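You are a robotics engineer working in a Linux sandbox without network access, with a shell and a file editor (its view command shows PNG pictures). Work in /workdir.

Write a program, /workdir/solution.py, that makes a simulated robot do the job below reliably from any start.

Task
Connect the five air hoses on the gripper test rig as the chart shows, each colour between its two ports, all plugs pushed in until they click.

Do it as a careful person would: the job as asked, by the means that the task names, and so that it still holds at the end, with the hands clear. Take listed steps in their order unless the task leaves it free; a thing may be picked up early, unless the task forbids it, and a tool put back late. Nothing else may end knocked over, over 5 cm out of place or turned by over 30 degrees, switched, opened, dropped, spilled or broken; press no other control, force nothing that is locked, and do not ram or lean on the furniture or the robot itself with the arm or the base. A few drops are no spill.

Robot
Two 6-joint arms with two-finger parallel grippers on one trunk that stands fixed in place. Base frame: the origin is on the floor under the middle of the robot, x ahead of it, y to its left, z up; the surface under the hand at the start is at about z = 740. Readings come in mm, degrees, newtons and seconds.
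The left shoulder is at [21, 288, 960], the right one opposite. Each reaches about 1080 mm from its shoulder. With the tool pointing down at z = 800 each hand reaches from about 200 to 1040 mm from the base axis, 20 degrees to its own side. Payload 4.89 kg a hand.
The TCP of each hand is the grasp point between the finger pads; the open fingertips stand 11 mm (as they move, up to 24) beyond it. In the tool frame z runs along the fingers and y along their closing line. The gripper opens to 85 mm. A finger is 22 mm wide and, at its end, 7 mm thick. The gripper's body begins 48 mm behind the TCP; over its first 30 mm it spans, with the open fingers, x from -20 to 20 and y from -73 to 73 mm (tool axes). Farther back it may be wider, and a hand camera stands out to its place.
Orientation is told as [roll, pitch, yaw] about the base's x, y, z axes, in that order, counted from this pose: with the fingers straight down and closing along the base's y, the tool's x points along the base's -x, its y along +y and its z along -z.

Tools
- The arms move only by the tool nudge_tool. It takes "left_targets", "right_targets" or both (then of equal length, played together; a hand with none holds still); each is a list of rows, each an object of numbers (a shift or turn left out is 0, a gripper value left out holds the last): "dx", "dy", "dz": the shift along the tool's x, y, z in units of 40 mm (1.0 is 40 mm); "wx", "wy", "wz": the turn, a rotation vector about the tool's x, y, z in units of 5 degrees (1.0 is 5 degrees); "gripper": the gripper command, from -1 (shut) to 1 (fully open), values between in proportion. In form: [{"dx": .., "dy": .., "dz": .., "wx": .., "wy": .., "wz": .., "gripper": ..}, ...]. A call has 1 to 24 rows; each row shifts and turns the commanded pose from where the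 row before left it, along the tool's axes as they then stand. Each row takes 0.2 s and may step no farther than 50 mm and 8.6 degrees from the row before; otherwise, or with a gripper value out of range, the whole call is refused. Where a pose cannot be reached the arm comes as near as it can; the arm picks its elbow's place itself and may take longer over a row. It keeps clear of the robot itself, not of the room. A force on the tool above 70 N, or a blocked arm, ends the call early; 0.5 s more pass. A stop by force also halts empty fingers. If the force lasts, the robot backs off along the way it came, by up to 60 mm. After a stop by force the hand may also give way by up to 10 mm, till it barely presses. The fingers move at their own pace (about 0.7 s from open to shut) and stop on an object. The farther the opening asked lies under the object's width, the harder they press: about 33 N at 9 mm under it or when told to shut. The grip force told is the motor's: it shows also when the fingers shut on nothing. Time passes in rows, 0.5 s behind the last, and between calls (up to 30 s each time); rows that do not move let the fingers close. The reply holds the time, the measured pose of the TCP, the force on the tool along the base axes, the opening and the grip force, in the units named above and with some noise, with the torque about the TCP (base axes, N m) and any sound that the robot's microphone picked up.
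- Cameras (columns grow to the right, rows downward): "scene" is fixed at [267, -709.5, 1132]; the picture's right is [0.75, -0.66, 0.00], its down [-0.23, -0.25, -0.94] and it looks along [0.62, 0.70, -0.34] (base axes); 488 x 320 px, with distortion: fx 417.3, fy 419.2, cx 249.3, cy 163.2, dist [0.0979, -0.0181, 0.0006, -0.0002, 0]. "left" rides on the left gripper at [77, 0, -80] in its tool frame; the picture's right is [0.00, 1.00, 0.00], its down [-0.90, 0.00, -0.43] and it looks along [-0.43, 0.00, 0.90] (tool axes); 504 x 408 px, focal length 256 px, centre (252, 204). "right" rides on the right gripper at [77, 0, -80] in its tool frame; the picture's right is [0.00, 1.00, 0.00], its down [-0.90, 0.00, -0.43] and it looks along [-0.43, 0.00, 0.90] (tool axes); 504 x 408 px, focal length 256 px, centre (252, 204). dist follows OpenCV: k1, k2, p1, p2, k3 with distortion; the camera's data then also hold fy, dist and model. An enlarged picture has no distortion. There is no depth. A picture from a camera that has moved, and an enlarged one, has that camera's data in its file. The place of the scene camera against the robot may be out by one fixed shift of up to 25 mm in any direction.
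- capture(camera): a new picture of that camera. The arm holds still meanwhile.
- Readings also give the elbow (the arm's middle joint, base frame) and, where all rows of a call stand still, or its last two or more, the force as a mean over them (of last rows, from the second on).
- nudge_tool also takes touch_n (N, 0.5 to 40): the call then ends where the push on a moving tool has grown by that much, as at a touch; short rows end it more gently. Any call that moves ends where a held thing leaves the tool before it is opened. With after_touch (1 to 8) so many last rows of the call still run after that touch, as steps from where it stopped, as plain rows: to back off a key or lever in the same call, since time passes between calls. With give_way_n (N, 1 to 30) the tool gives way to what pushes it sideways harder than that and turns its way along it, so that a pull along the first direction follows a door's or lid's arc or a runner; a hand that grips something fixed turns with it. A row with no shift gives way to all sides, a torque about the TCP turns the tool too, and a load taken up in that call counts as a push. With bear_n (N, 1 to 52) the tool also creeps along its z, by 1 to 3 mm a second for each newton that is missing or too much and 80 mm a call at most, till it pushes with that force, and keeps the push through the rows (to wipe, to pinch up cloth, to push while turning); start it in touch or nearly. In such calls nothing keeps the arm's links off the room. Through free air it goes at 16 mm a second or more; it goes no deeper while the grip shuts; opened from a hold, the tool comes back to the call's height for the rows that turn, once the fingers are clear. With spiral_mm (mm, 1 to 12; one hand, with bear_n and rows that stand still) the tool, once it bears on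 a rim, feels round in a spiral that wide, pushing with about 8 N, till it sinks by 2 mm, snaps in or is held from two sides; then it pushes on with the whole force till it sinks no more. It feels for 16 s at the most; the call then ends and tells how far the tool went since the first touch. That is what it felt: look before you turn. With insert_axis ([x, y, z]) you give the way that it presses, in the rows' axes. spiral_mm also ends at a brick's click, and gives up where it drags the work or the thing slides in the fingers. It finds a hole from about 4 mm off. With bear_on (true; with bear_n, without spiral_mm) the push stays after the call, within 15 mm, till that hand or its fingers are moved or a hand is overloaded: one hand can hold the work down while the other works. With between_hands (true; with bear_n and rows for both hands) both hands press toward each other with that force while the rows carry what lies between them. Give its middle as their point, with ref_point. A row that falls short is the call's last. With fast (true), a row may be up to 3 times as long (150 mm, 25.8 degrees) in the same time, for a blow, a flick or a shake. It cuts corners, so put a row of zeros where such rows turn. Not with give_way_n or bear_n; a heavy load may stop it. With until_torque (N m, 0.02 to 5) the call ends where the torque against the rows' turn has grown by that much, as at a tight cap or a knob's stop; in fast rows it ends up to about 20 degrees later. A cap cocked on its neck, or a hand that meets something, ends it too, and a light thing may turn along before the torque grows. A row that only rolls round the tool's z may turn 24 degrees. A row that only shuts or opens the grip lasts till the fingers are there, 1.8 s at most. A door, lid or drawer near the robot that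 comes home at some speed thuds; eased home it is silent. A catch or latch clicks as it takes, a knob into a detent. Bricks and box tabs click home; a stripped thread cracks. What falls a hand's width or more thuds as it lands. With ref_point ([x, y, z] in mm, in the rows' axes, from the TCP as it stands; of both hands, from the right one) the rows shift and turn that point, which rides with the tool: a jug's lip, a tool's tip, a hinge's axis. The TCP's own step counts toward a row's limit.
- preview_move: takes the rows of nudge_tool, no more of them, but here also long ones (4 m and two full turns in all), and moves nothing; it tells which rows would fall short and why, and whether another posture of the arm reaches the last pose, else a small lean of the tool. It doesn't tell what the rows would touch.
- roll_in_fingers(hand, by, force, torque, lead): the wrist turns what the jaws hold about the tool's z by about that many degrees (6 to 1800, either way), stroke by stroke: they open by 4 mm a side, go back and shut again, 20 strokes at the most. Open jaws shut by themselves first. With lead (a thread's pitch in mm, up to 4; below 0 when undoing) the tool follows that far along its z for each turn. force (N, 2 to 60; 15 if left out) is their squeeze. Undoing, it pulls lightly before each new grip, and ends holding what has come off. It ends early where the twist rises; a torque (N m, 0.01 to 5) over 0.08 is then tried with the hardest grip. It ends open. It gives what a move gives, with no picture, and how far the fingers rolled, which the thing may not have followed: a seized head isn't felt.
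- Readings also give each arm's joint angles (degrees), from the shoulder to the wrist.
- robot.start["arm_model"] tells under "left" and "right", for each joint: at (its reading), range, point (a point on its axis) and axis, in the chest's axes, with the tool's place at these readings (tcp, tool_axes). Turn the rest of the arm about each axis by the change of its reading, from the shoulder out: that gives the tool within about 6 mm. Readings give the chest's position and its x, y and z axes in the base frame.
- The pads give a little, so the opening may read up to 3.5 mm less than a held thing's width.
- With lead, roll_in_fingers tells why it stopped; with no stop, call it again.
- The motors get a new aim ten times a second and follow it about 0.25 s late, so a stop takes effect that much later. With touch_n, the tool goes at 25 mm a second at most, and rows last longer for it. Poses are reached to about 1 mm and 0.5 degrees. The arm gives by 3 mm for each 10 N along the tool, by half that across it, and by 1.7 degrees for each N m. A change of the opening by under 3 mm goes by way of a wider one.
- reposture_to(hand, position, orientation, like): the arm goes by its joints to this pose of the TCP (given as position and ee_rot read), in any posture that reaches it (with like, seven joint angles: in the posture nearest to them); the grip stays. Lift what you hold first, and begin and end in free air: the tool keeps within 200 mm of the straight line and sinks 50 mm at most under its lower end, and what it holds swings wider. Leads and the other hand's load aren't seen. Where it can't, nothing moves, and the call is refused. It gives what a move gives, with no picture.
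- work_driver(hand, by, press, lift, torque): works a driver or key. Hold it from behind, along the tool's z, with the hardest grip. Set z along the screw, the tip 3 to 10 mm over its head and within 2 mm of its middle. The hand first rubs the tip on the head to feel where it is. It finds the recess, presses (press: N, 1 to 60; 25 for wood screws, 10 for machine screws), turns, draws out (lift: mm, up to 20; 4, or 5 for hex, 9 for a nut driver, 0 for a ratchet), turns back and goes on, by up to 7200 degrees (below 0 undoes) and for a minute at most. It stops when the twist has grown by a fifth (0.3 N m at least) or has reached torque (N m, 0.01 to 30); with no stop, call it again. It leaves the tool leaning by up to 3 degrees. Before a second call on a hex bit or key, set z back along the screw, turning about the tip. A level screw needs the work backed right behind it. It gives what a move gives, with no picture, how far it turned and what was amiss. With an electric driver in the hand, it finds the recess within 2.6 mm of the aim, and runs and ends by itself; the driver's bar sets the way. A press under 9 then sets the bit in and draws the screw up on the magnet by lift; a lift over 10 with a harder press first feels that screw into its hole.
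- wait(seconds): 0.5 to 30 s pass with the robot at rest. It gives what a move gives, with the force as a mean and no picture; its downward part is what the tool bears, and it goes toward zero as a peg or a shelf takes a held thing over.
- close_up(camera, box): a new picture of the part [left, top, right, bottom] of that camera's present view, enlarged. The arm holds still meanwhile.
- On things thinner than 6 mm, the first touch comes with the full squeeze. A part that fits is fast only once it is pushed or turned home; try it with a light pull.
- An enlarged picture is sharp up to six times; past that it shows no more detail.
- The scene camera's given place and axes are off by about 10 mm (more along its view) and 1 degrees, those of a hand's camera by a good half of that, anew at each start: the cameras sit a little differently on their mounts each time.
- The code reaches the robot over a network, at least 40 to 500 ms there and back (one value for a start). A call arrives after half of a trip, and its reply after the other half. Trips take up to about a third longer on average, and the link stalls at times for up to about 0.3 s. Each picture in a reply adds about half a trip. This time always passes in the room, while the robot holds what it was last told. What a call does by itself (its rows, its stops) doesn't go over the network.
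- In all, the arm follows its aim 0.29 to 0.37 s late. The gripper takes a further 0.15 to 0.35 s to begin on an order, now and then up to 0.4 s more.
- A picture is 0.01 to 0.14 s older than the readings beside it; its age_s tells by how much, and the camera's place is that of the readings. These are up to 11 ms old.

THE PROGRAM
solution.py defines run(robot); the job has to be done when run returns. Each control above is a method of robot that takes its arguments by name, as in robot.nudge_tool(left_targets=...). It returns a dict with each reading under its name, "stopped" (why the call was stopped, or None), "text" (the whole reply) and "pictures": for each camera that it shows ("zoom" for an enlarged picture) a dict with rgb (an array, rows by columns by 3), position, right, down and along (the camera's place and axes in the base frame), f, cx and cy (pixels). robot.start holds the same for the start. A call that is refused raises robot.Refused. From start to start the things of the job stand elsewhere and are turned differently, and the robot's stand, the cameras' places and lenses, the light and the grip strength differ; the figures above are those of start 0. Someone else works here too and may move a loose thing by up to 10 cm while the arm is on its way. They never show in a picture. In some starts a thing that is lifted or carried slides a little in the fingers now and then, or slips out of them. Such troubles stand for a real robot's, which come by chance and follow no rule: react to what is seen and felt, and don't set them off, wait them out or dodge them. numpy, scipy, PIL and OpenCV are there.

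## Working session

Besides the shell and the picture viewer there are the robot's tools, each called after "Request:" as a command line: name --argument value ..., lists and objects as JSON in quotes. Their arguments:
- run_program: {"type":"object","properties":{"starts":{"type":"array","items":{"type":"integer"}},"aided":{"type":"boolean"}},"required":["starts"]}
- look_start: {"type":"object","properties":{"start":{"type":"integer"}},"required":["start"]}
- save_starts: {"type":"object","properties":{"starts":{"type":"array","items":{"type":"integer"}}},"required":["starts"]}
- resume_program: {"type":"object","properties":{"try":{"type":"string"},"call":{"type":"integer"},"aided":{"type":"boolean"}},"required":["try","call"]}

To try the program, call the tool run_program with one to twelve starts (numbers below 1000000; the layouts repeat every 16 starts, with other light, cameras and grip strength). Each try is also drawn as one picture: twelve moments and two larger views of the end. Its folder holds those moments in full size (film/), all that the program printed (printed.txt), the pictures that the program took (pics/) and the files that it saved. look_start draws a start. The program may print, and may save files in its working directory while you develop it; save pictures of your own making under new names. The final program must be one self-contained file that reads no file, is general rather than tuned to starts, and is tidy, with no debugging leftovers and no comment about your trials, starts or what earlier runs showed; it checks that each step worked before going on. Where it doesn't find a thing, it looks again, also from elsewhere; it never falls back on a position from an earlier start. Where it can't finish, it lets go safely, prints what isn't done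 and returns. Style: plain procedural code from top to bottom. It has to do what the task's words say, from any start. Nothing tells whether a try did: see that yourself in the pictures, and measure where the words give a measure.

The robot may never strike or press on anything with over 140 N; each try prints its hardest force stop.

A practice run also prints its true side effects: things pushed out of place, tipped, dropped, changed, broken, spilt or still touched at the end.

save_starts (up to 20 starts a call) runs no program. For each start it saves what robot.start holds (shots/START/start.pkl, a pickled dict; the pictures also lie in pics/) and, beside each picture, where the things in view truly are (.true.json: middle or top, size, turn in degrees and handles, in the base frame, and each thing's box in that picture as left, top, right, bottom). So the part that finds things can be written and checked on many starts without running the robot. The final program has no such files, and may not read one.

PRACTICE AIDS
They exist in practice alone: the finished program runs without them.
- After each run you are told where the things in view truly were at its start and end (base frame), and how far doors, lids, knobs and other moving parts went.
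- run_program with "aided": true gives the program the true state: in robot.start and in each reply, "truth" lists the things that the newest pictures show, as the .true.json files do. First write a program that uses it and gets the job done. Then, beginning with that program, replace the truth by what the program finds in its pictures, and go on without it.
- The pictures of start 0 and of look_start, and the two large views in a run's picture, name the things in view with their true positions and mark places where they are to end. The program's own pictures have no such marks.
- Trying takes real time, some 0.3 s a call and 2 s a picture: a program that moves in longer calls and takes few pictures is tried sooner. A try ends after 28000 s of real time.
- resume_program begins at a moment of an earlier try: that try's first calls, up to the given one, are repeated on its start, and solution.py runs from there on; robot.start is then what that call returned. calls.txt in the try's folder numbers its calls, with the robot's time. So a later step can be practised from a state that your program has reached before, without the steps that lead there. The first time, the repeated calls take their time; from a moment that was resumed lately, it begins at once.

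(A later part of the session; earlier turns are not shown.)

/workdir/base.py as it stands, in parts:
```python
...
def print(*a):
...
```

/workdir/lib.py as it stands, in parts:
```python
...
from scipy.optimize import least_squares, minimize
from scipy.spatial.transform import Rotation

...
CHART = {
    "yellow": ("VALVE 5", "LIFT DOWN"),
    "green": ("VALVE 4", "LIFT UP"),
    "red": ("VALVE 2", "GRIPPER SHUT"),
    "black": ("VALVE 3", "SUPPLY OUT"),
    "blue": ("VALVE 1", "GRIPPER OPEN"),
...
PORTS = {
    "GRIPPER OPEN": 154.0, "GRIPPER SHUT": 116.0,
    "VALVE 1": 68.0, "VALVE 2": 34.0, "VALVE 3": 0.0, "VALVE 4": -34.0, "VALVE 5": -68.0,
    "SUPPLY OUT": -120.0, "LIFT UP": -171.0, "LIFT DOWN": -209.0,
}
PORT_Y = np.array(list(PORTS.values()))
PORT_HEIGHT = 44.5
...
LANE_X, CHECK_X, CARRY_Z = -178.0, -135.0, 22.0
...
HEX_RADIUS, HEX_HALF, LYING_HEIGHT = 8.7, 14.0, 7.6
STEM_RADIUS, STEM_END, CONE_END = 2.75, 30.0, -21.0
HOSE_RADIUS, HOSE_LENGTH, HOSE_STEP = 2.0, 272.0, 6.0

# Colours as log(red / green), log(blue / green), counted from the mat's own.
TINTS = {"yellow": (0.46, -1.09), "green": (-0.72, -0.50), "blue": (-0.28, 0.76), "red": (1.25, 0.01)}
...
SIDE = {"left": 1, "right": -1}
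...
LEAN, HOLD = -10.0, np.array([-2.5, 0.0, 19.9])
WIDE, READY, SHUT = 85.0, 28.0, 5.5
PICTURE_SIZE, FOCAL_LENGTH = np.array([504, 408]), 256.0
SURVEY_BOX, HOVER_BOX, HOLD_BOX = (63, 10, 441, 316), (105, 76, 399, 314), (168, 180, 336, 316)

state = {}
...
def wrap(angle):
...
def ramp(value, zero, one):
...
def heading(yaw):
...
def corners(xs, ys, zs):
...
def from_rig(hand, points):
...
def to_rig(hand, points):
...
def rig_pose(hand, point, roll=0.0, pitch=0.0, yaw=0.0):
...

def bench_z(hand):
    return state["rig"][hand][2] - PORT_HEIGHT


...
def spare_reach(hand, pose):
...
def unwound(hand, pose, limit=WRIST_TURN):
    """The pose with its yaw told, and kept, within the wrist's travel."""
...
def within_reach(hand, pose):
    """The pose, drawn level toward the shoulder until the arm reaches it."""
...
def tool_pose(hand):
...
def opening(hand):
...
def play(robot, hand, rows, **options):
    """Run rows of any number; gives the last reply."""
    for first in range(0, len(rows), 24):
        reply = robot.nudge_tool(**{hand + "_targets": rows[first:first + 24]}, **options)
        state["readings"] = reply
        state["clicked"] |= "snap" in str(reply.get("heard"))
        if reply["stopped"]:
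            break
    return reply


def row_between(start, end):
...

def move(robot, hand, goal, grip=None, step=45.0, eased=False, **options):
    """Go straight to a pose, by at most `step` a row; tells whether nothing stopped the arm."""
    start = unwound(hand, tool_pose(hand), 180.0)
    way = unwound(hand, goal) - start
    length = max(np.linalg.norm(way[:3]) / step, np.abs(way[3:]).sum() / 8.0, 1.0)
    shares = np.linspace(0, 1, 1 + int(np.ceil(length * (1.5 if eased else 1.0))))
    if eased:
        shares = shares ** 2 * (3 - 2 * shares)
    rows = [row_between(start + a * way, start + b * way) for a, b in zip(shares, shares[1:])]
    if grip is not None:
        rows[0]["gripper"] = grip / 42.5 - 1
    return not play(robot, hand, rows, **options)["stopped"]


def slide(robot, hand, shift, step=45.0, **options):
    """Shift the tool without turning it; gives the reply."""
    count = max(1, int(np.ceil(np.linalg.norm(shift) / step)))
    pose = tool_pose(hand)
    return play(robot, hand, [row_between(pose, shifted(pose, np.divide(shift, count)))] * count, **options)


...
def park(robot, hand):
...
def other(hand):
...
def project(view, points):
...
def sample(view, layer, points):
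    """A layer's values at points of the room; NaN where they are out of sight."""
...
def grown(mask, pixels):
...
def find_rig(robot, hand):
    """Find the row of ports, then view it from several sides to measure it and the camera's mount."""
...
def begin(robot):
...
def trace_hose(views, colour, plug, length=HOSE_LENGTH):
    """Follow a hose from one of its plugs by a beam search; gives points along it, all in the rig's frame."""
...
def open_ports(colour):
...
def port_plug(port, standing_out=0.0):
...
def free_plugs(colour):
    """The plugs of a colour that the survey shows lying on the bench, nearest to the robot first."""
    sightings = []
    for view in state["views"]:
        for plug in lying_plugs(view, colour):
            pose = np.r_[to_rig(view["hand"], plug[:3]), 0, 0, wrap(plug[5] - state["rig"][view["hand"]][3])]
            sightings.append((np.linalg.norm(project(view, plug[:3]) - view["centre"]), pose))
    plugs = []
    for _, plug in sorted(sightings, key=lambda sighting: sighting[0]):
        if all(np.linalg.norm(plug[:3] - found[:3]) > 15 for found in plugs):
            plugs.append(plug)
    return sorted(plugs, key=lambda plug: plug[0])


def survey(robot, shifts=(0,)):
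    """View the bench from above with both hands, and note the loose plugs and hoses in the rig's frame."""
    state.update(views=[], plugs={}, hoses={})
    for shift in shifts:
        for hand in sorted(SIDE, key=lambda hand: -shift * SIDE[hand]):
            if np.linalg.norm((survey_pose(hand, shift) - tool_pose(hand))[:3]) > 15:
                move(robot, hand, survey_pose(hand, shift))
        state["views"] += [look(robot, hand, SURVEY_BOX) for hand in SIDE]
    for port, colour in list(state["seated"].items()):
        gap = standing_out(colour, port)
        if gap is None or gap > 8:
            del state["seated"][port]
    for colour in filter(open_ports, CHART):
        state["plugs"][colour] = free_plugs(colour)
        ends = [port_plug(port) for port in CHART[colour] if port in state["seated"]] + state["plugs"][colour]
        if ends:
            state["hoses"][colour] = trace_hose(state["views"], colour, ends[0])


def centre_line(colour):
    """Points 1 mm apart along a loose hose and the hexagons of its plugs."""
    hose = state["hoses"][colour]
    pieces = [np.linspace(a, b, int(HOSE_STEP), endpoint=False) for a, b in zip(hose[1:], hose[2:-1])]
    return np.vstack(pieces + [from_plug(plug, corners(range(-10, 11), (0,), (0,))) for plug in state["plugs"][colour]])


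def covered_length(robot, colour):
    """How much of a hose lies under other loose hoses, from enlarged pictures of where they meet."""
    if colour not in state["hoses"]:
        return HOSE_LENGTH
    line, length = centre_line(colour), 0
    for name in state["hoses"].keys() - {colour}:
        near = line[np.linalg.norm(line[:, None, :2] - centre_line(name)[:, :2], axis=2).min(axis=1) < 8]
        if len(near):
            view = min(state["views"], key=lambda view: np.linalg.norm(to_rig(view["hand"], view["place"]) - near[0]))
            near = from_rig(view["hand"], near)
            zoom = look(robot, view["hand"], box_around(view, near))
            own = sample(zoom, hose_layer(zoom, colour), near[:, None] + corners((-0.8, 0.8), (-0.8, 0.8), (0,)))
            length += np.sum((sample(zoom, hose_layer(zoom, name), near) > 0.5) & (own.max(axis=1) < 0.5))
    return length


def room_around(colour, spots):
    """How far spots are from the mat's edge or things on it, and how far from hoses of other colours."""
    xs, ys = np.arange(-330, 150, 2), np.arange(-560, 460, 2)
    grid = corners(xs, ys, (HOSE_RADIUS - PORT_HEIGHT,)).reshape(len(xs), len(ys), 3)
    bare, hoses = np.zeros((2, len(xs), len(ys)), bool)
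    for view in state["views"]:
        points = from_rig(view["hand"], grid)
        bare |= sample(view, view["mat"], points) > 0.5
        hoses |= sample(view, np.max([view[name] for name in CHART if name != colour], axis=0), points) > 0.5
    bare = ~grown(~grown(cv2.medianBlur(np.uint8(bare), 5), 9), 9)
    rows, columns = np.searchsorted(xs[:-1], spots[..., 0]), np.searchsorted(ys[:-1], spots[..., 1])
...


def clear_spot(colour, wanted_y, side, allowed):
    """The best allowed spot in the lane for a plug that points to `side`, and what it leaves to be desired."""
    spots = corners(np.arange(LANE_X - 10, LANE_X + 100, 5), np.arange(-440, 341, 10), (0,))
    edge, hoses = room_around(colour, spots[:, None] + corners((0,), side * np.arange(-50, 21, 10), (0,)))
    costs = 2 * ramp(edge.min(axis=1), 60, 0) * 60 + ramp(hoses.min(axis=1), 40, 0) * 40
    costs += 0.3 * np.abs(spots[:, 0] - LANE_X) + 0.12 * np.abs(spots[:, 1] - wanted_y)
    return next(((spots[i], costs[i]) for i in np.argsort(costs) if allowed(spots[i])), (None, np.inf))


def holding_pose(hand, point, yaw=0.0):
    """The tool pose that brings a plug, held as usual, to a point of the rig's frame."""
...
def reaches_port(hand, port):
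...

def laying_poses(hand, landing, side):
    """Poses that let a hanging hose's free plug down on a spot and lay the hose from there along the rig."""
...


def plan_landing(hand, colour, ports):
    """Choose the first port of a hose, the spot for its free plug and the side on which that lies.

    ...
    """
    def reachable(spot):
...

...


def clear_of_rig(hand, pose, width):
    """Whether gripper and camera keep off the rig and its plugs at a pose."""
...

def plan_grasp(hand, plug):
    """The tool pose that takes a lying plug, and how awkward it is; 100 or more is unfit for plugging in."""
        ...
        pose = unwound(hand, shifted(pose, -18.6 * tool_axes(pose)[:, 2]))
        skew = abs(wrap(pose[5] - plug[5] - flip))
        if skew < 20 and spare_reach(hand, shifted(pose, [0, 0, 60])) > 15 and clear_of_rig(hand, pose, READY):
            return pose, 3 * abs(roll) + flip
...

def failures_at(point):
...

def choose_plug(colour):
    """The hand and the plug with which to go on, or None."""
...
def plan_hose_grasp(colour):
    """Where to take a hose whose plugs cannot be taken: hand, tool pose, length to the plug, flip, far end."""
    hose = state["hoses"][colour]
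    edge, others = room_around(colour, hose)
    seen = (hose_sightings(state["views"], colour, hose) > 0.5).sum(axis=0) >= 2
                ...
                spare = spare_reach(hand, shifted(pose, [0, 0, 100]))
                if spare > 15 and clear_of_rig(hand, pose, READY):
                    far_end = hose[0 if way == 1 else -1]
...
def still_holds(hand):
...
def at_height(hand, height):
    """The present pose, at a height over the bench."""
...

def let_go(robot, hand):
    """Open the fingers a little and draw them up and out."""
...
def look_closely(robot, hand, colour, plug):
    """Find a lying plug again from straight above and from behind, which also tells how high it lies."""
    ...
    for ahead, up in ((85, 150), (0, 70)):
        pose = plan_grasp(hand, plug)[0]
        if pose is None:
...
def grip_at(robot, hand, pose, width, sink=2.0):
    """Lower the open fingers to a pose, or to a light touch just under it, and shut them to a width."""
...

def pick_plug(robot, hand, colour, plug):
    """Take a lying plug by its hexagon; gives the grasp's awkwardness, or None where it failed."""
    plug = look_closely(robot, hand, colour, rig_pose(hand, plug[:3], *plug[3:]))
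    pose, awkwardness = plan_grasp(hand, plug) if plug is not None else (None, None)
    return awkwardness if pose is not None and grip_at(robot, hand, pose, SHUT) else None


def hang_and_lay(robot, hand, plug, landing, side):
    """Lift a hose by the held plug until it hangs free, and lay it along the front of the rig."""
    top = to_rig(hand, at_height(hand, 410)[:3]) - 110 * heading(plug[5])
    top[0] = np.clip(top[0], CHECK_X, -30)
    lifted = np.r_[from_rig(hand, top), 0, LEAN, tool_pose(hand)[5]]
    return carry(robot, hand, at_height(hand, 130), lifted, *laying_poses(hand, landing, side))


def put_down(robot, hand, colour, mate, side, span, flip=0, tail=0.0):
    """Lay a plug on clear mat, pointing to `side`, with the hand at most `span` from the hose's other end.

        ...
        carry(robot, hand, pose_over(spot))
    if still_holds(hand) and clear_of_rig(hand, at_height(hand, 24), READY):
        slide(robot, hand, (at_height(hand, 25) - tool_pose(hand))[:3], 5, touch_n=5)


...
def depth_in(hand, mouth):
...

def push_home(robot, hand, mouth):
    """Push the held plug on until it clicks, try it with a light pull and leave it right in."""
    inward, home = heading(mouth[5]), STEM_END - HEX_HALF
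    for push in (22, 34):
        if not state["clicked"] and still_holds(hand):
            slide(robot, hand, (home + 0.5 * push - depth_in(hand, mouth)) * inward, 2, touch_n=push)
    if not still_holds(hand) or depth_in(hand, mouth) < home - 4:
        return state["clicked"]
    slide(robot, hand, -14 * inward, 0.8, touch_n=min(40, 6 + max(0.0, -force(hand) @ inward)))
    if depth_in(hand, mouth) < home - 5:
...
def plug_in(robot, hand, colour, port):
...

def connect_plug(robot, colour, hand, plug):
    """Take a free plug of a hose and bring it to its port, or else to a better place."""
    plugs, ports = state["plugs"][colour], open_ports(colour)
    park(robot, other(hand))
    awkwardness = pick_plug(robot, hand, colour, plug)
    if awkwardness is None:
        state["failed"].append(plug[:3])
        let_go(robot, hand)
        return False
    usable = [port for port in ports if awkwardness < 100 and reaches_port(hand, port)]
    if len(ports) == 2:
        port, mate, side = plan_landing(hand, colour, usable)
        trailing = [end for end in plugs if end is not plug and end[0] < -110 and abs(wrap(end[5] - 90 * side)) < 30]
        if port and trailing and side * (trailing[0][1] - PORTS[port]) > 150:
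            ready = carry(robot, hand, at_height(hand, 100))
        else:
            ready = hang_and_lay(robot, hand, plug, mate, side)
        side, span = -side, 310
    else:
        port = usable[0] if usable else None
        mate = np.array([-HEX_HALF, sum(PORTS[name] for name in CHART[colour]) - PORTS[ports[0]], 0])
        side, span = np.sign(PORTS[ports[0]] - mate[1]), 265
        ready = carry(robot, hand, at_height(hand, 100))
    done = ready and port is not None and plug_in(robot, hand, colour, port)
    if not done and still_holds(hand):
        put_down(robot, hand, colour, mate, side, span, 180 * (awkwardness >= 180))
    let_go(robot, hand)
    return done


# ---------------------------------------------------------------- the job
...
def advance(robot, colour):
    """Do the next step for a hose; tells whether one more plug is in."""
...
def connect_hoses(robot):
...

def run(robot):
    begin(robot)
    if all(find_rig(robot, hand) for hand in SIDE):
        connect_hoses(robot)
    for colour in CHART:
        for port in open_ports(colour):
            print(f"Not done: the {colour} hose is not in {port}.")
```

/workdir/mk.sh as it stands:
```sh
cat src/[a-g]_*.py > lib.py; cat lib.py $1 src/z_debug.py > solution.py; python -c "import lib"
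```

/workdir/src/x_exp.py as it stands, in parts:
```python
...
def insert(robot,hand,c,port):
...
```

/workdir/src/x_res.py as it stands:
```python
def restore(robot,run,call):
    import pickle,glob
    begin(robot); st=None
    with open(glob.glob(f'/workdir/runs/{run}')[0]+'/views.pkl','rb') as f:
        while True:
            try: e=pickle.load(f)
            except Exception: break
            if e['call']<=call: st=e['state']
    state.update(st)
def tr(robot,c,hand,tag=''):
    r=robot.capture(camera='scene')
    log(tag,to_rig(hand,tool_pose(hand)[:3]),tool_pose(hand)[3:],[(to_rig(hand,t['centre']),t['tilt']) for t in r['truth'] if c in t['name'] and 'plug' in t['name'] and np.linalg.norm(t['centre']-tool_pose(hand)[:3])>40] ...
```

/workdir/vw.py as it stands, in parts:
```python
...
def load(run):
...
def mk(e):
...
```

```bash
cd /workdir && cp -r src src_012 && python - <<'E'
import re
def sub(f,a,b):
    t=open(f).read(); assert t.count(a)==1,(f,a,t.count(a)); open(f,'w').write(t.replace(a,b))
def subfn(f,name,new):
    t=open(f).read(); m=re.search(r'^def '+name+r'\(.*?(?=^def |^# ---|\Z)',t,re.S|re.M); assert m,name
    open(f,'w').write(t[:m.start()]+new.strip('\n')+'\n\n\n'+t[m.end():])
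open('ed.py','w').write('''import re
def sub(f,a,b):
    f='src/'+f+'.py'
    t=open(f).read(); assert t.count(a)==1,(f,a,t.count(a)); open(f,'w').write(t.replace(a,b))
def subfn(f,name,new):
    f='src/'+f+'.py'
    t=open(f).read(); m=re.search(r'^def '+name+r'\\(.*?(?=^def |^# ---|\\Z)',t,re.S|re.M); assert m,name
    open(f,'w').write(t[:m.start()]+(new.strip('\\n')+'\\n\\n\\n' if new else '')+t[m.end():])
''')
E
python - <<'E'
import os; os.chdir('/workdir')
import sys; sys.path.insert(0,'.')
from ed import *
sub('a_head','from scipy.spatial.transform','from scipy.spatial import KDTree\nfrom scipy.spatial.transform')
subfn('b_move','move','''
def move(robot, hand, goal, grip=None, step=45.0, eased=False, **options):
    """Go straight to a pose, by at most `step` a row; tells whether nothing stopped the arm.

    An eased move starts and stops softly, also where it has to be split into several calls.
    """
    start = unwound(hand, tool_pose(hand), 180.0)
    way = unwound(hand, goal) - start
    length = max(np.linalg.norm(way[:3]) / step, np.abs(way[3:]).sum() / 8.0, 1.0)
    count = int(np.ceil(length * (1.5 if eased else 1.0)))
    shares = np.linspace(0, 1, count + 1)
    if eased:
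        calls = int(np.ceil(count / CALL_ROWS))
        part, whole = np.modf(np.linspace(0, calls, calls * min(count, CALL_ROWS) + 1))
        shares = (whole + part ** 2 * (3 - 2 * part)) / calls
    rows = [row_between(start + a * way, start + b * way) for a, b in zip(shares, shares[1:])]
    if grip is not None:
        rows[0]["gripper"] = grip / 42.5 - 1
    return not play(robot, hand, rows, **options)["stopped"]
''')
sub('b_move','range(0, len(rows), 24)','range(0, len(rows), CALL_ROWS)')
sub('b_move','rows[first:first + 24]','rows[first:first + CALL_ROWS]')
sub('a_head','WIDE, READY, SHUT = 85.0, 28.0, 5.5\n','WIDE, READY, SHUT = 85.0, 28.0, 5.5\nCALL_ROWS = 24\n')
sub('e_plan','''    for colour in filter(open_ports, CHART):
        state["plugs"][colour] = free_plugs(colour)
''','''    for colour in CHART:
        state["plugs"][colour] = free_plugs(colour) if open_ports(colour) else []
''')
sub('e_plan','note the loose plugs and hoses in','note the hoses and their free plugs in')
sub('e_plan','along a loose hose and the hexagons of its plugs','along a hose and the hexagons of its free plugs')
sub('e_plan','for name in state["hoses"].keys() - {colour}:','for name in filter(open_ports, state["hoses"].keys() - {colour}):')
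subfn('e_plan','room_around','''
def edge_room(spots):
    """How far spots are from the mat's edge and from things on it that are wider than a plug."""
    xs, ys = np.arange(-330, 150, 2), np.arange(-560, 460, 2)
    grid = corners(xs, ys, (HOSE_RADIUS - PORT_HEIGHT,)).reshape(len(xs), len(ys), 3)
    bare = np.any([sample(view, view["mat"], from_rig(view["hand"], grid)) > 0.5 for view in state["views"]], axis=0)
    bare = ~grown(~grown(cv2.medianBlur(np.uint8(bare), 5), 9), 9)
    rows, columns = np.searchsorted(xs[:-1], spots[..., 0]), np.searchsorted(ys[:-1], spots[..., 1])
    return 2 * cv2.distanceTransform(np.uint8(bare), cv2.DIST_L2, 5)[rows, columns]


def hose_room(colour, spots):
    """How far spots are from the hoses of other colours."""
    lines = [np.empty((0, 3))] + [centre_line(name) for name in state["hoses"] if name != colour]
    return KDTree(np.vstack(lines)[:, :2]).query(spots[..., :2])[0]
''')
sub('e_plan','''    edge, hoses = room_around(colour, spots[:, None] + corners((0,), side * np.arange(-50, 21, 10), (0,)))
    costs = 2 * ramp(edge.min(axis=1), 60, 0) * 60 + ramp(hoses.min(axis=1), 40, 0) * 40
''','''    covered = spots[:, None] + corners((0,), side * np.arange(-50, 21, 10), (0,))
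    costs = 130 * ramp(edge_room(covered).min(axis=1), 65, 0) + 40 * ramp(hose_room(colour, covered).min(axis=1), 40, 0)
''')
sub('e_plan','def laying_poses(','''def hanging_pose(hand, plug):
    """The tool pose to which a lying plug is lifted so that its hose hangs free."""
    top = plug[:3] - 110 * heading(plug[5])
    return holding_pose(hand, [np.clip(top[0], CHECK_X, -30), top[1], 345], plug[5])


def laying_poses(''')
subfn('e_plan','plan_landing','''
def far_side(colour, port):
    """The side of a port on which the hose's other port lies: 1 for the left, -1 for the right."""
    return np.sign(sum(PORTS[name] - PORTS[port] for name in CHART[colour]))


def plan_landing(hand, colour, ports):
    """The cost, the first port, the spot for the free plug and its side, for a loose hose in one hand.

    The free plug is to lie beyond the second port, so that the hose ends as a plain bow.
    The port is None where the hose has to be laid down and taken anew.
    """
    def reachable(spot):
        return spare_reach(hand, laying_poses(hand, spot, side)[0]) > 5

    plans = []
    for port in ports:
        side = far_side(colour, port)
        spot, cost = clear_spot(colour, PORTS[port] + 280 * side, side,
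                                lambda spot: side * (spot[1] - PORTS[port]) > 150 and reachable(spot))
        plans.append((cost, port, spot, side))
    side = SIDE[hand]
    spot, cost = clear_spot(colour, PORT_Y.mean() + 165 * side, side, reachable)
    plans.append((cost + 70, None, spot, side))
    return min(plans, key=lambda plan: plan[0])


def lies_ready(colour, plug, port):
    """Whether a loose hose already lies along the rig as it would be laid for this plug and port."""
    side = far_side(colour, port)
    return abs(wrap(plug[5] + 90 * side)) < 60 and any(
        end[0] < -110 and abs(wrap(end[5] - 90 * side)) < 30 and side * (end[1] - PORTS[port]) > 150
        for end in state["plugs"][colour])
''')
sub('e_plan','def plan_grasp(hand, plug):','''def winds_hose(colour, pose, flip, steps=None):
    """Whether the wrist, from a grasp so many steps along a hose that is fast at one end, would wind it up."""
    if len(open_ports(colour)) == 2:
        return False
    side = -far_side(colour, open_ports(colour)[0])
    back = -np.diff(state["hoses"][colour][:steps], axis=0)
    turn_left = 180 + side * np.degrees(np.unwrap(np.arctan2(back[:, 1], back[:, 0])))[-1]
    return abs(side * pose[5] + flip - np.clip(turn_left, 30, 220)) > 180


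def plan_grasp(hand, colour, plug):''')
sub('e_plan','''        skew = abs(wrap(pose[5] - plug[5] - flip))
        if skew < 20 and spare_reach''','''        if abs(wrap(pose[5] - plug[5] - flip)) > 20 or winds_hose(colour, pose, flip):
            continue
        if spare_reach''')
sub('e_plan','turn_left = 180','to_turn = 180'); sub('e_plan','clip(turn_left','clip(to_turn')
subfn('e_plan','choose_plug','''
def usable_ports(hand, colour, awkwardness):
    return [port for port in open_ports(colour) if awkwardness < 100 and reaches_port(hand, port)]


def choose_plug(colour):
    """The hand and the plug with which to go on, or None."""
    options = []
    for plug, hand in itertools.product(state["plugs"][colour], SIDE):
        pose, cost = plan_grasp(hand, colour, rig_pose(hand, plug[:3], *plug[3:]))
        if pose is None or failures_at(plug[:3]) >= 2:
            continue
        ports = usable_ports(hand, colour, cost)
        cost += 40 * (ramp(spare_reach(hand, pose), 220, 0) + ramp(hose_room(colour, plug), 25, 5) + failures_at(plug[:3]))
        if len(open_ports(colour)) == 1:
            cost += 70 * (not ports)
        elif not any(lies_ready(colour, plug, port) for port in ports):
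            cost += 20 + plan_landing(hand, colour, ports)[0]
            cost += 150 * ramp(spare_reach(hand, hanging_pose(hand, plug)), 15, -85)
        options.append((cost, hand, plug))
    return min(options, key=lambda option: option[0])[1:] if options else None
''')
sub('e_plan','edge, others = room_around(colour, hose)','edge, others = edge_room(hose), hose_room(colour, hose)')
sub('e_plan','if spare > 15 and clear_of_rig(hand, pose, READY):','if spare > 15 and clear_of_rig(hand, pose, READY) and not winds_hose(colour, pose, flip, i + 2):')
sub('f_act','pose = plan_grasp(hand, plug)[0]','pose = plan_grasp(hand, colour, plug)[0]')
sub('f_act','plan_grasp(hand, plug) if plug','plan_grasp(hand, colour, plug) if plug')
subfn('f_act','carry','''
def carry(robot, hand, *poses, step=28):
    """Take the held plug smoothly through poses; tells whether it got there."""
    return all(move(robot, hand, within_reach(hand, pose), step=step, eased=True) and still_holds(hand) for pose in poses)
''')
subfn('f_act','hang_and_lay','''
def hang_and_lay(robot, hand, plug, landing, side):
    """Lift a hose by the held plug until it hangs free and still, and lay it along the front of the rig."""
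    lifted = np.r_[hanging_pose(hand, plug)[:5], tool_pose(hand)[5]]
    above, touching, laid = laying_poses(hand, landing, side)
    if not (carry(robot, hand, at_height(hand, 130), lifted, step=20) and carry(robot, hand, above, step=14)):
        return False
    robot.wait(seconds=SWING_TIME)
    return carry(robot, hand, touching, step=12) and carry(robot, hand, laid, step=22)
''')
sub('a_head','HOSE_RADIUS, HOSE_LENGTH, HOSE_STEP = 2.0, 272.0, 6.0\n','HOSE_RADIUS, HOSE_LENGTH, HOSE_STEP = 2.0, 272.0, 6.0\nSWING_TIME = 3.0\n')
subfn('f_act','push_home','''
def push_home(robot, hand, mouth):
    """Push the held plug on until it clicks; tells whether it is right in."""
    inward, home = heading(mouth[5]), STEM_END - HEX_HALF
    for push in (17, 25, 34):
        if not state["clicked"] and still_holds(hand):
            slide(robot, hand, (home + 8 + 0.4 * push - depth_in(hand, mouth)) * inward, 2, touch_n=push)
    return state["clicked"] or (still_holds(hand) and depth_in(hand, mouth) > home - 1)
''')
subfn('f_act','pick_plug','''
def pick_plug(robot, hand, colour, plug):
    """Take a lying plug by its hexagon; gives where it lay and the grasp's awkwardness, or None."""
    plug = look_closely(robot, hand, colour, rig_pose(hand, plug[:3], *plug[3:]))
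    if plug is None:
        return None
    pose, awkwardness = plan_grasp(hand, colour, plug)
    if pose is None or not grip_at(robot, hand, pose, SHUT):
        return None
    return pose_in_rig(hand, plug), awkwardness
''')
sub('a_head' if False else 'b_move','def bench_z(hand):','''def pose_in_rig(hand, pose):
    return np.r_[to_rig(hand, pose[:3]), pose[3:5], wrap(pose[5] - state["rig"][hand][3])]


def bench_z(hand):''')
sub('e_plan','''            pose = np.r_[to_rig(view["hand"], plug[:3]), 0, 0, wrap(plug[5] - state["rig"][view["hand"]][3])]
            sightings.append((np.linalg.norm(project(view, plug[:3]) - view["centre"]), pose))
''','''            sightings.append((np.linalg.norm(project(view, plug[:3]) - view["centre"]), pose_in_rig(view["hand"], plug)))
''')
subfn('f_act','connect_plug','''
def connect_plug(robot, colour, hand, plug):
    """Take a free plug of a hose and bring it to its port, or else to a better place."""
    park(robot, other(hand))
    picked = pick_plug(robot, hand, colour, plug)
    if picked is None:
        state["failed"].append(plug[:3])
        let_go(robot, hand)
        return False
    taken, awkwardness = picked
    ports = usable_ports(hand, colour, awkwardness)
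    if len(open_ports(colour)) == 2:
        unmoved = np.linalg.norm(taken[:3] - plug[:3]) < 15
        handy = [port for port in ports if unmoved and lies_ready(colour, taken, port)]
        port, mate, side = plan_landing(hand, colour, handy or ports)[1:]
        if port in handy:
            ready = carry(robot, hand, at_height(hand, 100))
        else:
            ready = hang_and_lay(robot, hand, taken, mate, side)
        side, span = -side, 310
    else:
        port, mate = next(iter(ports), None), state["hoses"][colour][0]
        side, span = -far_side(colour, open_ports(colour)[0]), 250
        ready = carry(robot, hand, at_height(hand, 100))
    done = ready and port is not None and plug_in(robot, hand, colour, port)
    if not done and still_holds(hand):
        put_down(robot, hand, colour, mate, side, span, 180 * (awkwardness >= 180))
    let_go(robot, hand)
    return done
''')
E
sh mk.sh; cat > t9.py <<'E'
from t6 import *
import lib
for r in sys.argv[1:]:
  for d in sorted(glob.glob('runs/'+r)):
    L=load(d[5:]); 
    for i,e in enumerate(L):
        if e['tag']=='survey' and e['hand']=='left':
            V=[mk(L[i+k]) for k in range(2)]; state.update(views=V,plugs={},hoses={})
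            for c in CHART:
                state['plugs'][c]=free_plugs(c) if open_ports(c) else []
                ends=[port_plug(p) for p in CHART[c] if p in state['seated']]+state['plugs'][c]
                if ends: state['hoses'][c]=trace_hose(V,c,ends[0])
            cs=sorted(filter(open_ports,CHART),key=lambda c:len(open_ports(c)))
            if not cs: continue
            c=cs[0]; t=time.time(); ch=choose_plug(c); x=''
            if ch and len(open_ports(c))==2:
                h,p=ch; P=usable_ports(h,c,0); H=[q for q in P if lies_ready(c,p,q)]; x=(H,plan_landing(h,c,H or P),round(spare_reach(h,hanging_pose(h,p))))
            if not ch: x=plan_hose_grasp(c)
            print(d[5:],i,c,len(open_ports(c)),ch,x,round(time.time()-t,1))
E
nproc; for s in 10 11 7 15; do python t9.py 012_start$s > v/t9_$s.txt 2>&1 & done; wait; cat v/t9_*.txt | sed 's/np.float64//g; s/array//g; s/  */ /g' | cut -c1-200
```

```text
2
012_start10 12 yellow 2 ('right', ([ -63.1, -197.7, -36.9, 0. , 0. , -96.1])) ([], ((3.12), 'LIFT DOWN', ([-168., 70., 0.]), (1.0)), 29) 1.8
012_start10 17 yellow 1 None None 0.3
012_start10 19 yellow 1 None None 0.3
012_start10 21 yellow 1 None ('right', ([ 667.7, -342.4, 772.7, 0. , 0. , 161.6]), 153.0, 0, ([ -35., -207., 0.]), ([-169.9, -207.4, -23.6])) 0.3
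012_start10 23 yellow 1 None None 0.2
012_start10 25 yellow 1 None None 0.4
012_start10 30 yellow 1 None None 0.2
012_start10 32 yellow 1 None None 0.4
012_start10 34 yellow 1 None ('right', ([ 731.4, -340.3, 797.6, 0. , 0. , 162.3]), 219.0, 0, ([ -35., -211., 0.]), ([-106.2, -205.3, 1.2])) 0.4
012_start10 36 yellow 1 None None 0.3
012_start10 38 yellow 1 ('right', ([-138. , -56.5, -36.9, 0. , 0. , 32.1])) 0.0
012_start10 43 yellow 1 ('right', ([-183.4, -3.8, -36.9, 0. , 0. , 100.5])) 0.0
012_start10 48 green 2 ('left', ([-130.5, 247. , -36.9, 0. , 0. , -179.1])) ([], ((73.24), None, ([-168., 140., 0.]), 1), -49) 1.6
012_start10 52 green 2 ('right', ([-172.2, -91.4, -36.9, 0. , 0. , -96.1])) (['LIFT UP'], ((3.12), 'LIFT UP', ([-168., 110., 0.]), (1.0)), 56) 2.2
012_start10 57 green 1 ('right', ([-178. , 43.4, -36.9, 0. , 0. , 97.1])) 0.0
012_start10 62 red 2 ('right', ([-177.5, -319.2, -36.9, 0. , 0. , -178.6])) ([], ((7.16109127497891), 'GRIPPER SHUT', ([-168., -130., 0.]), (-1.0)), 31) 2.1
012_start10 67 red 1 ('right', ([-184. , -102.7, -36.9, 0. , 0. , -105.7])) 0.0
012_start10 72 black 2 ('right', ([-160.4, -264.7, -36.9, 0. , 0. , -174.6])) ([], ((3.0), 'VALVE 3', ([-168., -280., 0.]), (-1.0)), 17) 0.6
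012_start10 77 black 1 ('right', ([-185.5, -217.1, -36.9, 0. , 0. , -106.8])) 0.0
012_start10 82 blue 2 ('left', ([ -91.9, 191.1, -36.9, 0. , 0. , -179.8])) ([], ((17.66), 'VALVE 1', ([-173., 230., 0.]), (1.0)), -69) 1.4
012_start10 87 blue 1 ('left', ([-194. , 270.1, -36.9, 0. , 0. , 98.6])) 0.0
012_start11 12 yellow 2 ('right', ([ -54.4, -196. , -36.9, 0. , 0. , -93.7])) ([], ((3.12), 'LIFT DOWN', ([-168., 70., 0.]), (1.0)), 11) 3.5
012_start11 17 yellow 1 ('right', ([-193.1, 2.8, -36.9, 0. , 0. , 107. ])) 0.0
012_start11 22 green 2 ('left', ([-146.1, 192.1, -36.9, 0. , 0. , -178.3])) ([], ((73.24), None, ([-168., 140., 0.]), 1), -44) 2.5
012_start11 26 green 2 ('right', ([-171.8, -90.9, -36.9, 0. , 0. , -95.8])) (['LIFT UP'], ((3.12), 'LIFT UP', ([-168., 110., 0.]), (1.0)), 34) 3.9
012_start11 30 green 2 ('right', ([-173.4, -14.2, -36.9, 0. , 0. , -97. ])) (['LIFT UP'], ((3.12), 'LIFT UP', ([-168., 110., 0.]), (1.0)), -4) 3.8
012_start11 34 green 2 ('right', ([-172.5, -89.2, -36.9, 0. , 0. , -96.2])) (['LIFT UP'], ((3.12), 'LIFT UP', ([-168., 110., 0.]), (1.0)), 33) 4.5
012_start11 38 green 2 ('right', ([-174.3, -11.4, -36.9, 0. , 0. , -96.9])) (['LIFT UP'], ((3.12), 'LIFT UP', ([-168., 110., 0.]), (1.0)), -6) 4.6
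012_start11 42 green 2 ('right', ([-172. , -90.5, -36.9, 0. , 0. , -95. ])) (['LIFT UP'], ((3.12), 'LIFT UP', ([-168., 110., 0.]), (1.0)), 34) 3.7
012_start11 46 green 2 ('right', ([-173.3, -22.2, -36.9, 0. , 0. , -102.3])) (['LIFT UP'], ((3.12), 'LIFT UP', ([-168., 110., 0.]), (1.0)), -3) 3.9
012_start11 51 red 1 ('right', ([-148.8, -120.4, -36.9, 0. , 0. , -96.6])) 0.0
012_start11 56 green 2 ('right', ([-173.5, -22.9, -36.9, 0. , 0. , -102.1])) (['LIFT UP'], ((4.82), 'LIFT UP', ([-173., 120., 0.]), (1.0)), -2) 2.5
012_start11 61 black 1 ('right', ([-184. , -217.8, -36.9, 0. , 0. , -107.3])) 0.0
012_start11 66 green 2 ('right', ([-173.3, -22.6, -36.9, 0. , 0. , -100.9])) (['LIFT UP'], ((5.569282299259601), 'LIFT UP', ([-168., 130., 0.]), (1.0)), -2) 1.2
012_start11 71 blue 1 ('left', ([-91.9, 245.3, -36.9, 0. , 0. , 42.9])) 0.0
012_start11 76 green 2 ('right', ([-173.2, -23.3, -36.9, 0. , 0. , -101.7])) (['LIFT UP'], ((9.47869558536782), 'LIFT UP', ([-173., 110., 0.]), (1.0)), -2) 1.7
012_start11 80 green 2 ('right', ([-173.5, -89.7, -36.9, 0. , 0. , -96. ])) (['LIFT UP'], ((9.336905239147232), 'LIFT UP', ([-173., 110., 0.]), (1.0)), 33) 1.2
012_start11 84 green 2 ('right', ([-184.6, -18. , -36.9, 0. , 0. , -64.6])) ([], ((5.88), 'VALVE 4', ([-168., -290., 0.]), (-1.0)), 28) 1.8
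012_start11 88 green 2 ('left', ([-179.9, 58.9, -36.9, 0. , 0. , -90.6])) ([], ((80.97258223856251), None, ([-163., 190., 0.]), 1), 90) 1.7
012_start11 92 green 2 ('right', ([-173.4, -94.7, -36.9, 0. , 0. , -115.9])) (['LIFT UP'], ((11.932777909442393), 'LIFT UP', ([-173., 170., 0.]), (1.0)), 21) 1.3
012_start11 97 green 1 ('right', ([-162.7, -272.8, -36.9, 0. , 0. , -83. ])) 0.0
012_start15 12 yellow 2 ('right', ([-177.5, -189.3, -36.9, 0. , 0. , -100.7])) (['LIFT DOWN'], ((3.12), 'LIFT DOWN', ([-168., 70., 0.]), (1.0)), 53) 3.2
012_start15 16 yellow 2 ('right', ([-169.7, -113. , -36.9, 0. , 0. , -101.6])) ([], ((4.62), 'LIFT DOWN', ([-163., 70., 0.]), (1.0)), 19) 4.8
012_start15 20 yellow 2 ('right', ([-142.1, -215.1, -36.9, 0. , 0. , -94.6])) (['LIFT DOWN'], ((3.12), 'LIFT DOWN', ([-168., 70., 0.]), (1.0)), 66) 3.9
012_start15 25 yellow 1 ('right', ([-181.5, 7. , -36.9, 0. , 0. , 91.4])) 0.0
012_start15 30 green 2 ('left', ([-76.9, 252.1, -36.9, 0. , 0. , 175.9])) ([], ((78.03999999999999), None, ([-168., 100., 0.]), 1), -23) 3.8
012_start15 34 green 2 ('right', ([-171.1, -215. , -36.9, 0. , 0. , -95.7])) (['LIFT UP'], ((4.08), 'LIFT UP', ([-168., 100., 0.]), (1.0)), 66) 1.7
012_start15 39 green 1 ('right', ([-163.9, -267.8, -36.9, 0. , 0. , -96.3])) 0.0
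012_start15 44 red 2 ('right', ([-184.8, -362.5, -36.9, 0. , 0. , -177.2])) ([], ((3.48), 'GRIPPER SHUT', ([-168., -160., 0.]), (-1.0)), 38) 3.7
012_start15 49 red 1 ('right', ([-158.1, -117.9, -36.9, 0. , 0. , -95.5])) 0.0
012_start15 54 black 2 ('right', ([ -72.1, -256.8, -36.9, 0. , 0. , 171.1])) ([], ((3.0), 'VALVE 3', ([-168., -280., 0.]), (-1.0)), -5) 2.0
012_start15 59 black 1 ('right', ([-167.5, -226.6, -36.9, 0. , 0. , -100.5])) 0.0
012_start15 64 blue 2 ('left', ([-177.8, 160.1, -36.9, 0. , 0. , -173.4])) ([], ((9.719999999999999), 'GRIPPER OPEN', ([-168., -70., 0.]), (-1.0)), -8) 2.8
012_start15 69 blue 1 ('right', ([-181.3, -64.6, -36.9, 0. , 0. , -104.5])) 0.0
012_start7 12 yellow 2 ('right', ([ -83.9, -175.7, -36.9, 0. , 0. , -99.4])) ([], ((3.12), 'LIFT DOWN', ([-168., 70., 0.]), (1.0)), -4) 4.9
012_start7 17 yellow 1 ('right', ([-171.1, 15.6, -36.9, 0. , 0. , 100.1])) 0.0
012_start7 22 green 2 ('left', ([ -94.3, 180.7, -36.9, 0. , 0. , -172. ])) ([], ((73.24), None, ([-168., 140., 0.]), 1), -32) 3.2
012_start7 26 green 2 ('right', ([-176.1, -149.7, -36.9, 0. , 0. , -96.8])) (['LIFT UP'], ((3.12), 'LIFT UP', ([-168., 110., 0.]), (1.0)), 38) 4.0
012_start7 30 green 2 ('right', ([-172.4, -169.4, -36.9, 0. , 0. , -94.5])) (['LIFT UP'], ((3.12), 'LIFT UP', ([-168., 110., 0.]), (1.0)), 48) 4.7
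012_start7 34 green 2 ('right', ([-173.6, -150.6, -36.9, 0. , 0. , -95.7])) (['LIFT UP'], ((3.12), 'LIFT UP', ([-168., 110., 0.]), (1.0)), 39) 3.7
012_start7 39 green 1 ('right', ([-182.4, 43.3, -36.9, 0. , 0. , 91.8])) 0.0
012_start7 44 red 2 ('right', ([ -80.3, -332. , -36.9, 0. , 0. , -169.5])) ([], ((3.48), 'GRIPPER SHUT', ([-168., -160., 0.]), (-1.0)), -2) 2.5
012_start7 51 blue 1 ('right', ([-183.3, -65.3, -36.9, 0. , 0. , -105.6])) 0.0
012_start7 56 red 2 ('right', ([ -80.1, -331.5, -36.9, 0. , 0. , -168.4])) ([], ((3.48), 'GRIPPER SHUT', ([-168., -160., 0.]), (-1.0)), -2) 2.5
012_start7 63 red 1 ('right', ([-189.1, -98. , -36.9, 0. , 0. , -105.8])) 0.0
012_start7 69 black 2 ('right', ([-170.5, -302.6, -36.9, 0. , 0. , 146.8])) ([], ((3.0), 'VALVE 3', ([-168., -280., 0.]), (-1.0)), 49) 2.0
012_start7 74 black 1 ('right', ([-183.6, -219.2, -36.9, 0. , 0. , -106.6])) 0.0
```

```bash
cd /workdir && grep -E "choose_plug|plan_landing|put_down|advance|covered" runs/012_start15/out.txt | cut -c1-160 | head -14;  grep -E "choose_plug|plan_landing|put_down|advance|covered" runs/012_start7/out.txt | cut -c1-160 | head -50; python t6.py 012_start10:17 012_start7:44 012_start7:56 012_start11:84
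```

```text
[53/41/v14] covered_length yellow -> 0
[53/41/v14] choose_plug yellow -> (left [-122.3 115.7 -36.9 0. 0. 78.8])
[71/51/v16] plan_landing left yellow (VALVE 5) -> (None [-173. 90. 0.] 1) op 17.80
[97/59/v16] put_down left yellow [-173. 90. 0.] -1 310 0 -> None op 17.80
[104/62/v16] advance yellow -> False
[107/65/v18] covered_length yellow -> 0
[107/65/v18] choose_plug yellow -> (left [-225.4 170.1 -36.9 0. 0. 133.6])
[127/75/v20] plan_landing left yellow (VALVE 5) -> (None [-173. 90. 0.] 1) op 17.60
[154/83/v20] put_down left yellow [-173. 90. 0.] -1 310 0 -> None op 17.60
[162/86/v20] advance yellow -> False
[166/89/v22] covered_length yellow -> 0
[166/89/v22] choose_plug yellow -> (right [-142.1 -215.1 -36.9 0. 0. -94.6])
[185/98/v24] plan_landing right yellow (VALVE 5 LIFT DOWN) -> (LIFT DOWN [-173. 50. 0.] 1.00) op 17.60
[210/110/v25] advance yellow -> True
[66/41/v14] covered_length yellow -> 0
[66/41/v14] choose_plug yellow -> (right [ -83.9 -175.7 -36.9 0. 0. -99.4])
[89/51/v16] plan_landing right yellow (VALVE 5 LIFT DOWN) -> (LIFT DOWN [-173. 70. 0.] 1.00) op 17.80
[134/69/v17] advance yellow -> True
[138/72/v19] choose_plug yellow -> (right [-171.1 15.6 -36.9 0. 0. 100.1])
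[190/95/v22] advance yellow -> True
[193/98/v24] covered_length green -> 0
[193/98/v24] choose_plug green -> (left [ -94.3 180.7 -36.9 0. 0. -172. ])
[218/107/v26] plan_landing left green (VALVE 4) -> (None [-173. 150. 0.] 1) op 17.60
[241/114/v26] put_down left green [-173. 150. 0.] -1 310 0 -> None op 17.60
[250/117/v26] advance green -> False
[253/120/v28] covered_length green -> 0
[253/120/v28] choose_plug green -> (left [-191.8 154.5 -36.9 0. 0. 104.8])
[274/128/v30] plan_landing left green (VALVE 4) -> (None [-173. 130. 0.] 1) op 17.20
[303/136/v30] put_down left green [-173. 130. 0.] -1 310 0 -> None op 17.20
[312/139/v30] advance green -> False
[316/142/v32] covered_length green -> 0
[316/142/v32] choose_plug green -> (left [-188.9 137. -36.9 0. 0. 101.4])
[339/151/v34] plan_landing left green (VALVE 4) -> (None [-173. 150. 0.] 1) op 17.70
[367/159/v34] put_down left green [-173. 150. 0.] -1 310 0 -> None op 17.70
[376/162/v34] advance green -> False
[379/165/v36] covered_length green -> 0
[379/165/v36] choose_plug green -> (right [-173.6 -150.6 -36.9 0. 0. -95.7])
[402/175/v38] plan_landing right green (VALVE 4 LIFT UP) -> (LIFT UP [-173. 110. 0.] 1.00) op 17.70
[430/187/v39] advance green -> True
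[433/190/v41] choose_plug green -> (right [-182.4 43.3 -36.9 0. 0. 91.8])
[487/214/v44] advance green -> True
[490/218/v47] covered_length red -> 4
[490/219/v48] covered_length black -> 2
[490/219/v48] covered_length blue -> 0
[490/219/v48] choose_plug blue -> (left [-173.2 219.8 -36.9 0. 0. 177.2])
[515/228/v50] plan_landing left blue (VALVE 1 GRIPPER OPEN) -> (GRIPPER OPEN [-173. -80. 0.] -1.00) op 17.30
[571/249/v51] advance blue -> True
[575/252/v53] choose_plug blue -> (right [-183.3 -65.3 -36.9 0. 0. -105.6])
[631/274/v56] advance blue -> True
[634/278/v59] covered_length red -> 4
[634/279/v60] covered_length black -> 21
[634/279/v60] choose_plug red -> (right [ -80.1 -331.5 -36.9 0. 0. -168.4])
[659/288/v62] plan_landing right red (VALVE 2 GRIPPER SHUT) -> (GRIPPER SHUT [-173. -160. 0.] -1.00) op 17.60
[713/306/v63] advance red -> True
[716/309/v65] choose_plug red -> (right [-189.1 -98. -36.9 0. 0. -105.8])
[791/341/v69] advance red -> True
[794/344/v71] covered_length black -> 0
[794/344/v71] choose_plug black -> (right [-170.5 -302.6 -36.9 0. 0. 146.8])
[817/353/v73] plan_landing right black (VALVE 3 SUPPLY OUT) -> (VALVE 3 [-173. -280. 0.] -1.00) op 17.70
[860/369/v74] advance black -> True
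[864/372/v76] choose_plug black -> (right [-183.6 -219.2 -36.9 0. 0. -106.6])
[919/397/v79] advance black -> True
2.4949681758880615
2.0153040885925293
2.4121322631835938
2.170482873916626
```

View /workdir/v/m.png

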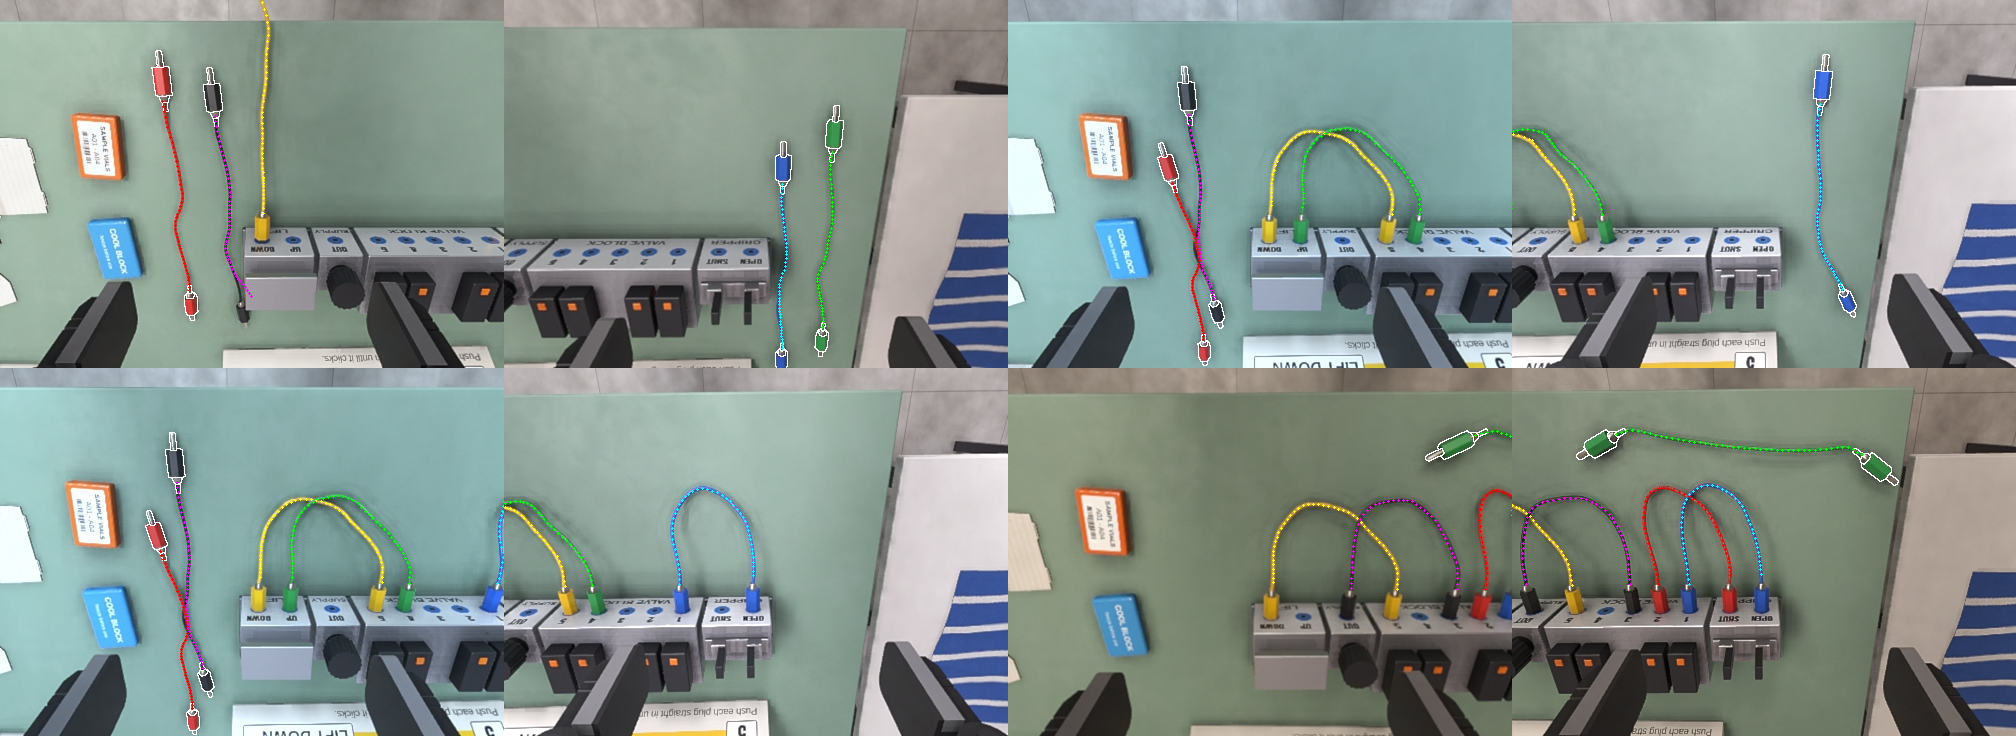

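```bash
cd /workdir && python - <<'E'
from ed import *
sub('f_act','''    if still_holds(hand) and clear_of_rig(hand, at_height(hand, 24), READY):
        slide(robot, hand, (at_height(hand, 25) - tool_pose(hand))[:3], 5, touch_n=5)
''','''    lower(robot, hand)
''')
sub('f_act','def let_go(robot, hand):','''def lower(robot, hand):
    """Set what the hand holds down on the bench right under it."""
    if opening(hand) < READY - 4 and still_holds(hand) and clear_of_rig(hand, at_height(hand, 24), READY):
        slide(robot, hand, (at_height(hand, 25) - tool_pose(hand))[:3], 5, touch_n=5)


def let_go(robot, hand):''')
subfn('g_run','run','''
def run(robot):
    begin(robot)
    if all(find_rig(robot, hand) for hand in SIDE):
        try:
            connect_hoses(robot)
        except robot.Refused as refusal:
            print(f"A move was refused: {refusal}")
            for hand in sorted(SIDE, key=opening):
                lower(robot, hand)
                let_go(robot, hand)
    for colour in CHART:
        for port in open_ports(colour):
            print(f"Not done: the {colour} hose is not in {port}.")
''')
E
cat > src/x_f.py <<'E'

def run(robot):
    restore(robot,'012_start10',68)
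    for _ in range(3):
        survey(robot)
        if not open_ports('yellow'): break
        advance(robot,'yellow')
E
cat src/x_res.py src/x_f.py > /tmp/x.py; sh mk.sh /tmp/x.py
```

```text
(no output)
```

Request:
resume_program --try "012_start10" --call 68 --aided true

```text
start 10: the program ran to its end; ended at 240 s after 51 calls; force stops 0; side effects: none; picture: runs/014_start10/film.png
truly, at the start (base frame, mm): blue air hose middle [899.0, 61.0, 743.0]; blue hose plug middle [741.0, 56.0, 748.0], turned 133.0 degrees; blue hose plug middle [1058.0, 65.0, 748.0], turned 110.0 degrees; red air hose middle [813.0, -451.0, 743.0]; red hose plug middle [655.0, -455.0, 748.0], turned 112.0 degrees; red hose plug middle [972.0, -448.0, 748.0], turned 116.0 degrees; black air hose middle [830.0, -387.0, 743.0]; black hose plug middle [672.0, -400.0, 748.0], turned 137.0 degrees; black hose plug middle [987.0, -369.0, 748.0], turned 139.0 degrees; green air hose middle [860.0, 118.0, 743.0]; green hose plug middle [702.0, 112.0, 748.0], turned 117.0 degrees; green hose plug middle [1019.0, 124.0, 748.0], turned 109.0 degrees; yellow air hose middle [790.0, -179.0, 743.0]; yellow hose plug middle [807.0, -22.0, 748.0], turned 8.0 degrees; yellow hose plug middle [773.0, -337.0, 748.0], turned 35.0 degrees; vial case middle [732.0, -535.0, 749.0], turned -4.0 degrees
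truly, at the end (base frame, mm): blue air hose middle [899.0, 61.0, 743.0]; blue hose plug middle [741.0, 56.0, 748.0], turned 133.0 degrees; blue hose plug middle [1058.0, 65.0, 748.0], turned 110.0 degrees; red air hose middle [813.0, -451.0, 743.0]; red hose plug middle [655.0, -455.0, 748.0], turned 112.0 degrees; red hose plug middle [972.0, -448.0, 748.0], turned 116.0 degrees; black air hose middle [830.0, -387.0, 743.0]; black hose plug middle [672.0, -400.0, 748.0], turned 137.0 degrees; black hose plug middle [987.0, -369.0, 748.0], turned 139.0 degrees; green air hose middle [860.0, 118.0, 743.0]; green hose plug middle [702.0, 112.0, 748.0], turned 117.0 degrees; green hose plug middle [1019.0, 124.0, 748.0], turned 109.0 degrees; yellow air hose middle [743.0, -270.0, 780.0]; yellow hose plug middle [827.0, -203.0, 785.0], turned -90.0 degrees; yellow hose plug middle [824.0, -344.0, 785.0], turned -86.0 degrees; vial case middle [732.0, -535.0, 749.0], turned -4.0 degrees
```

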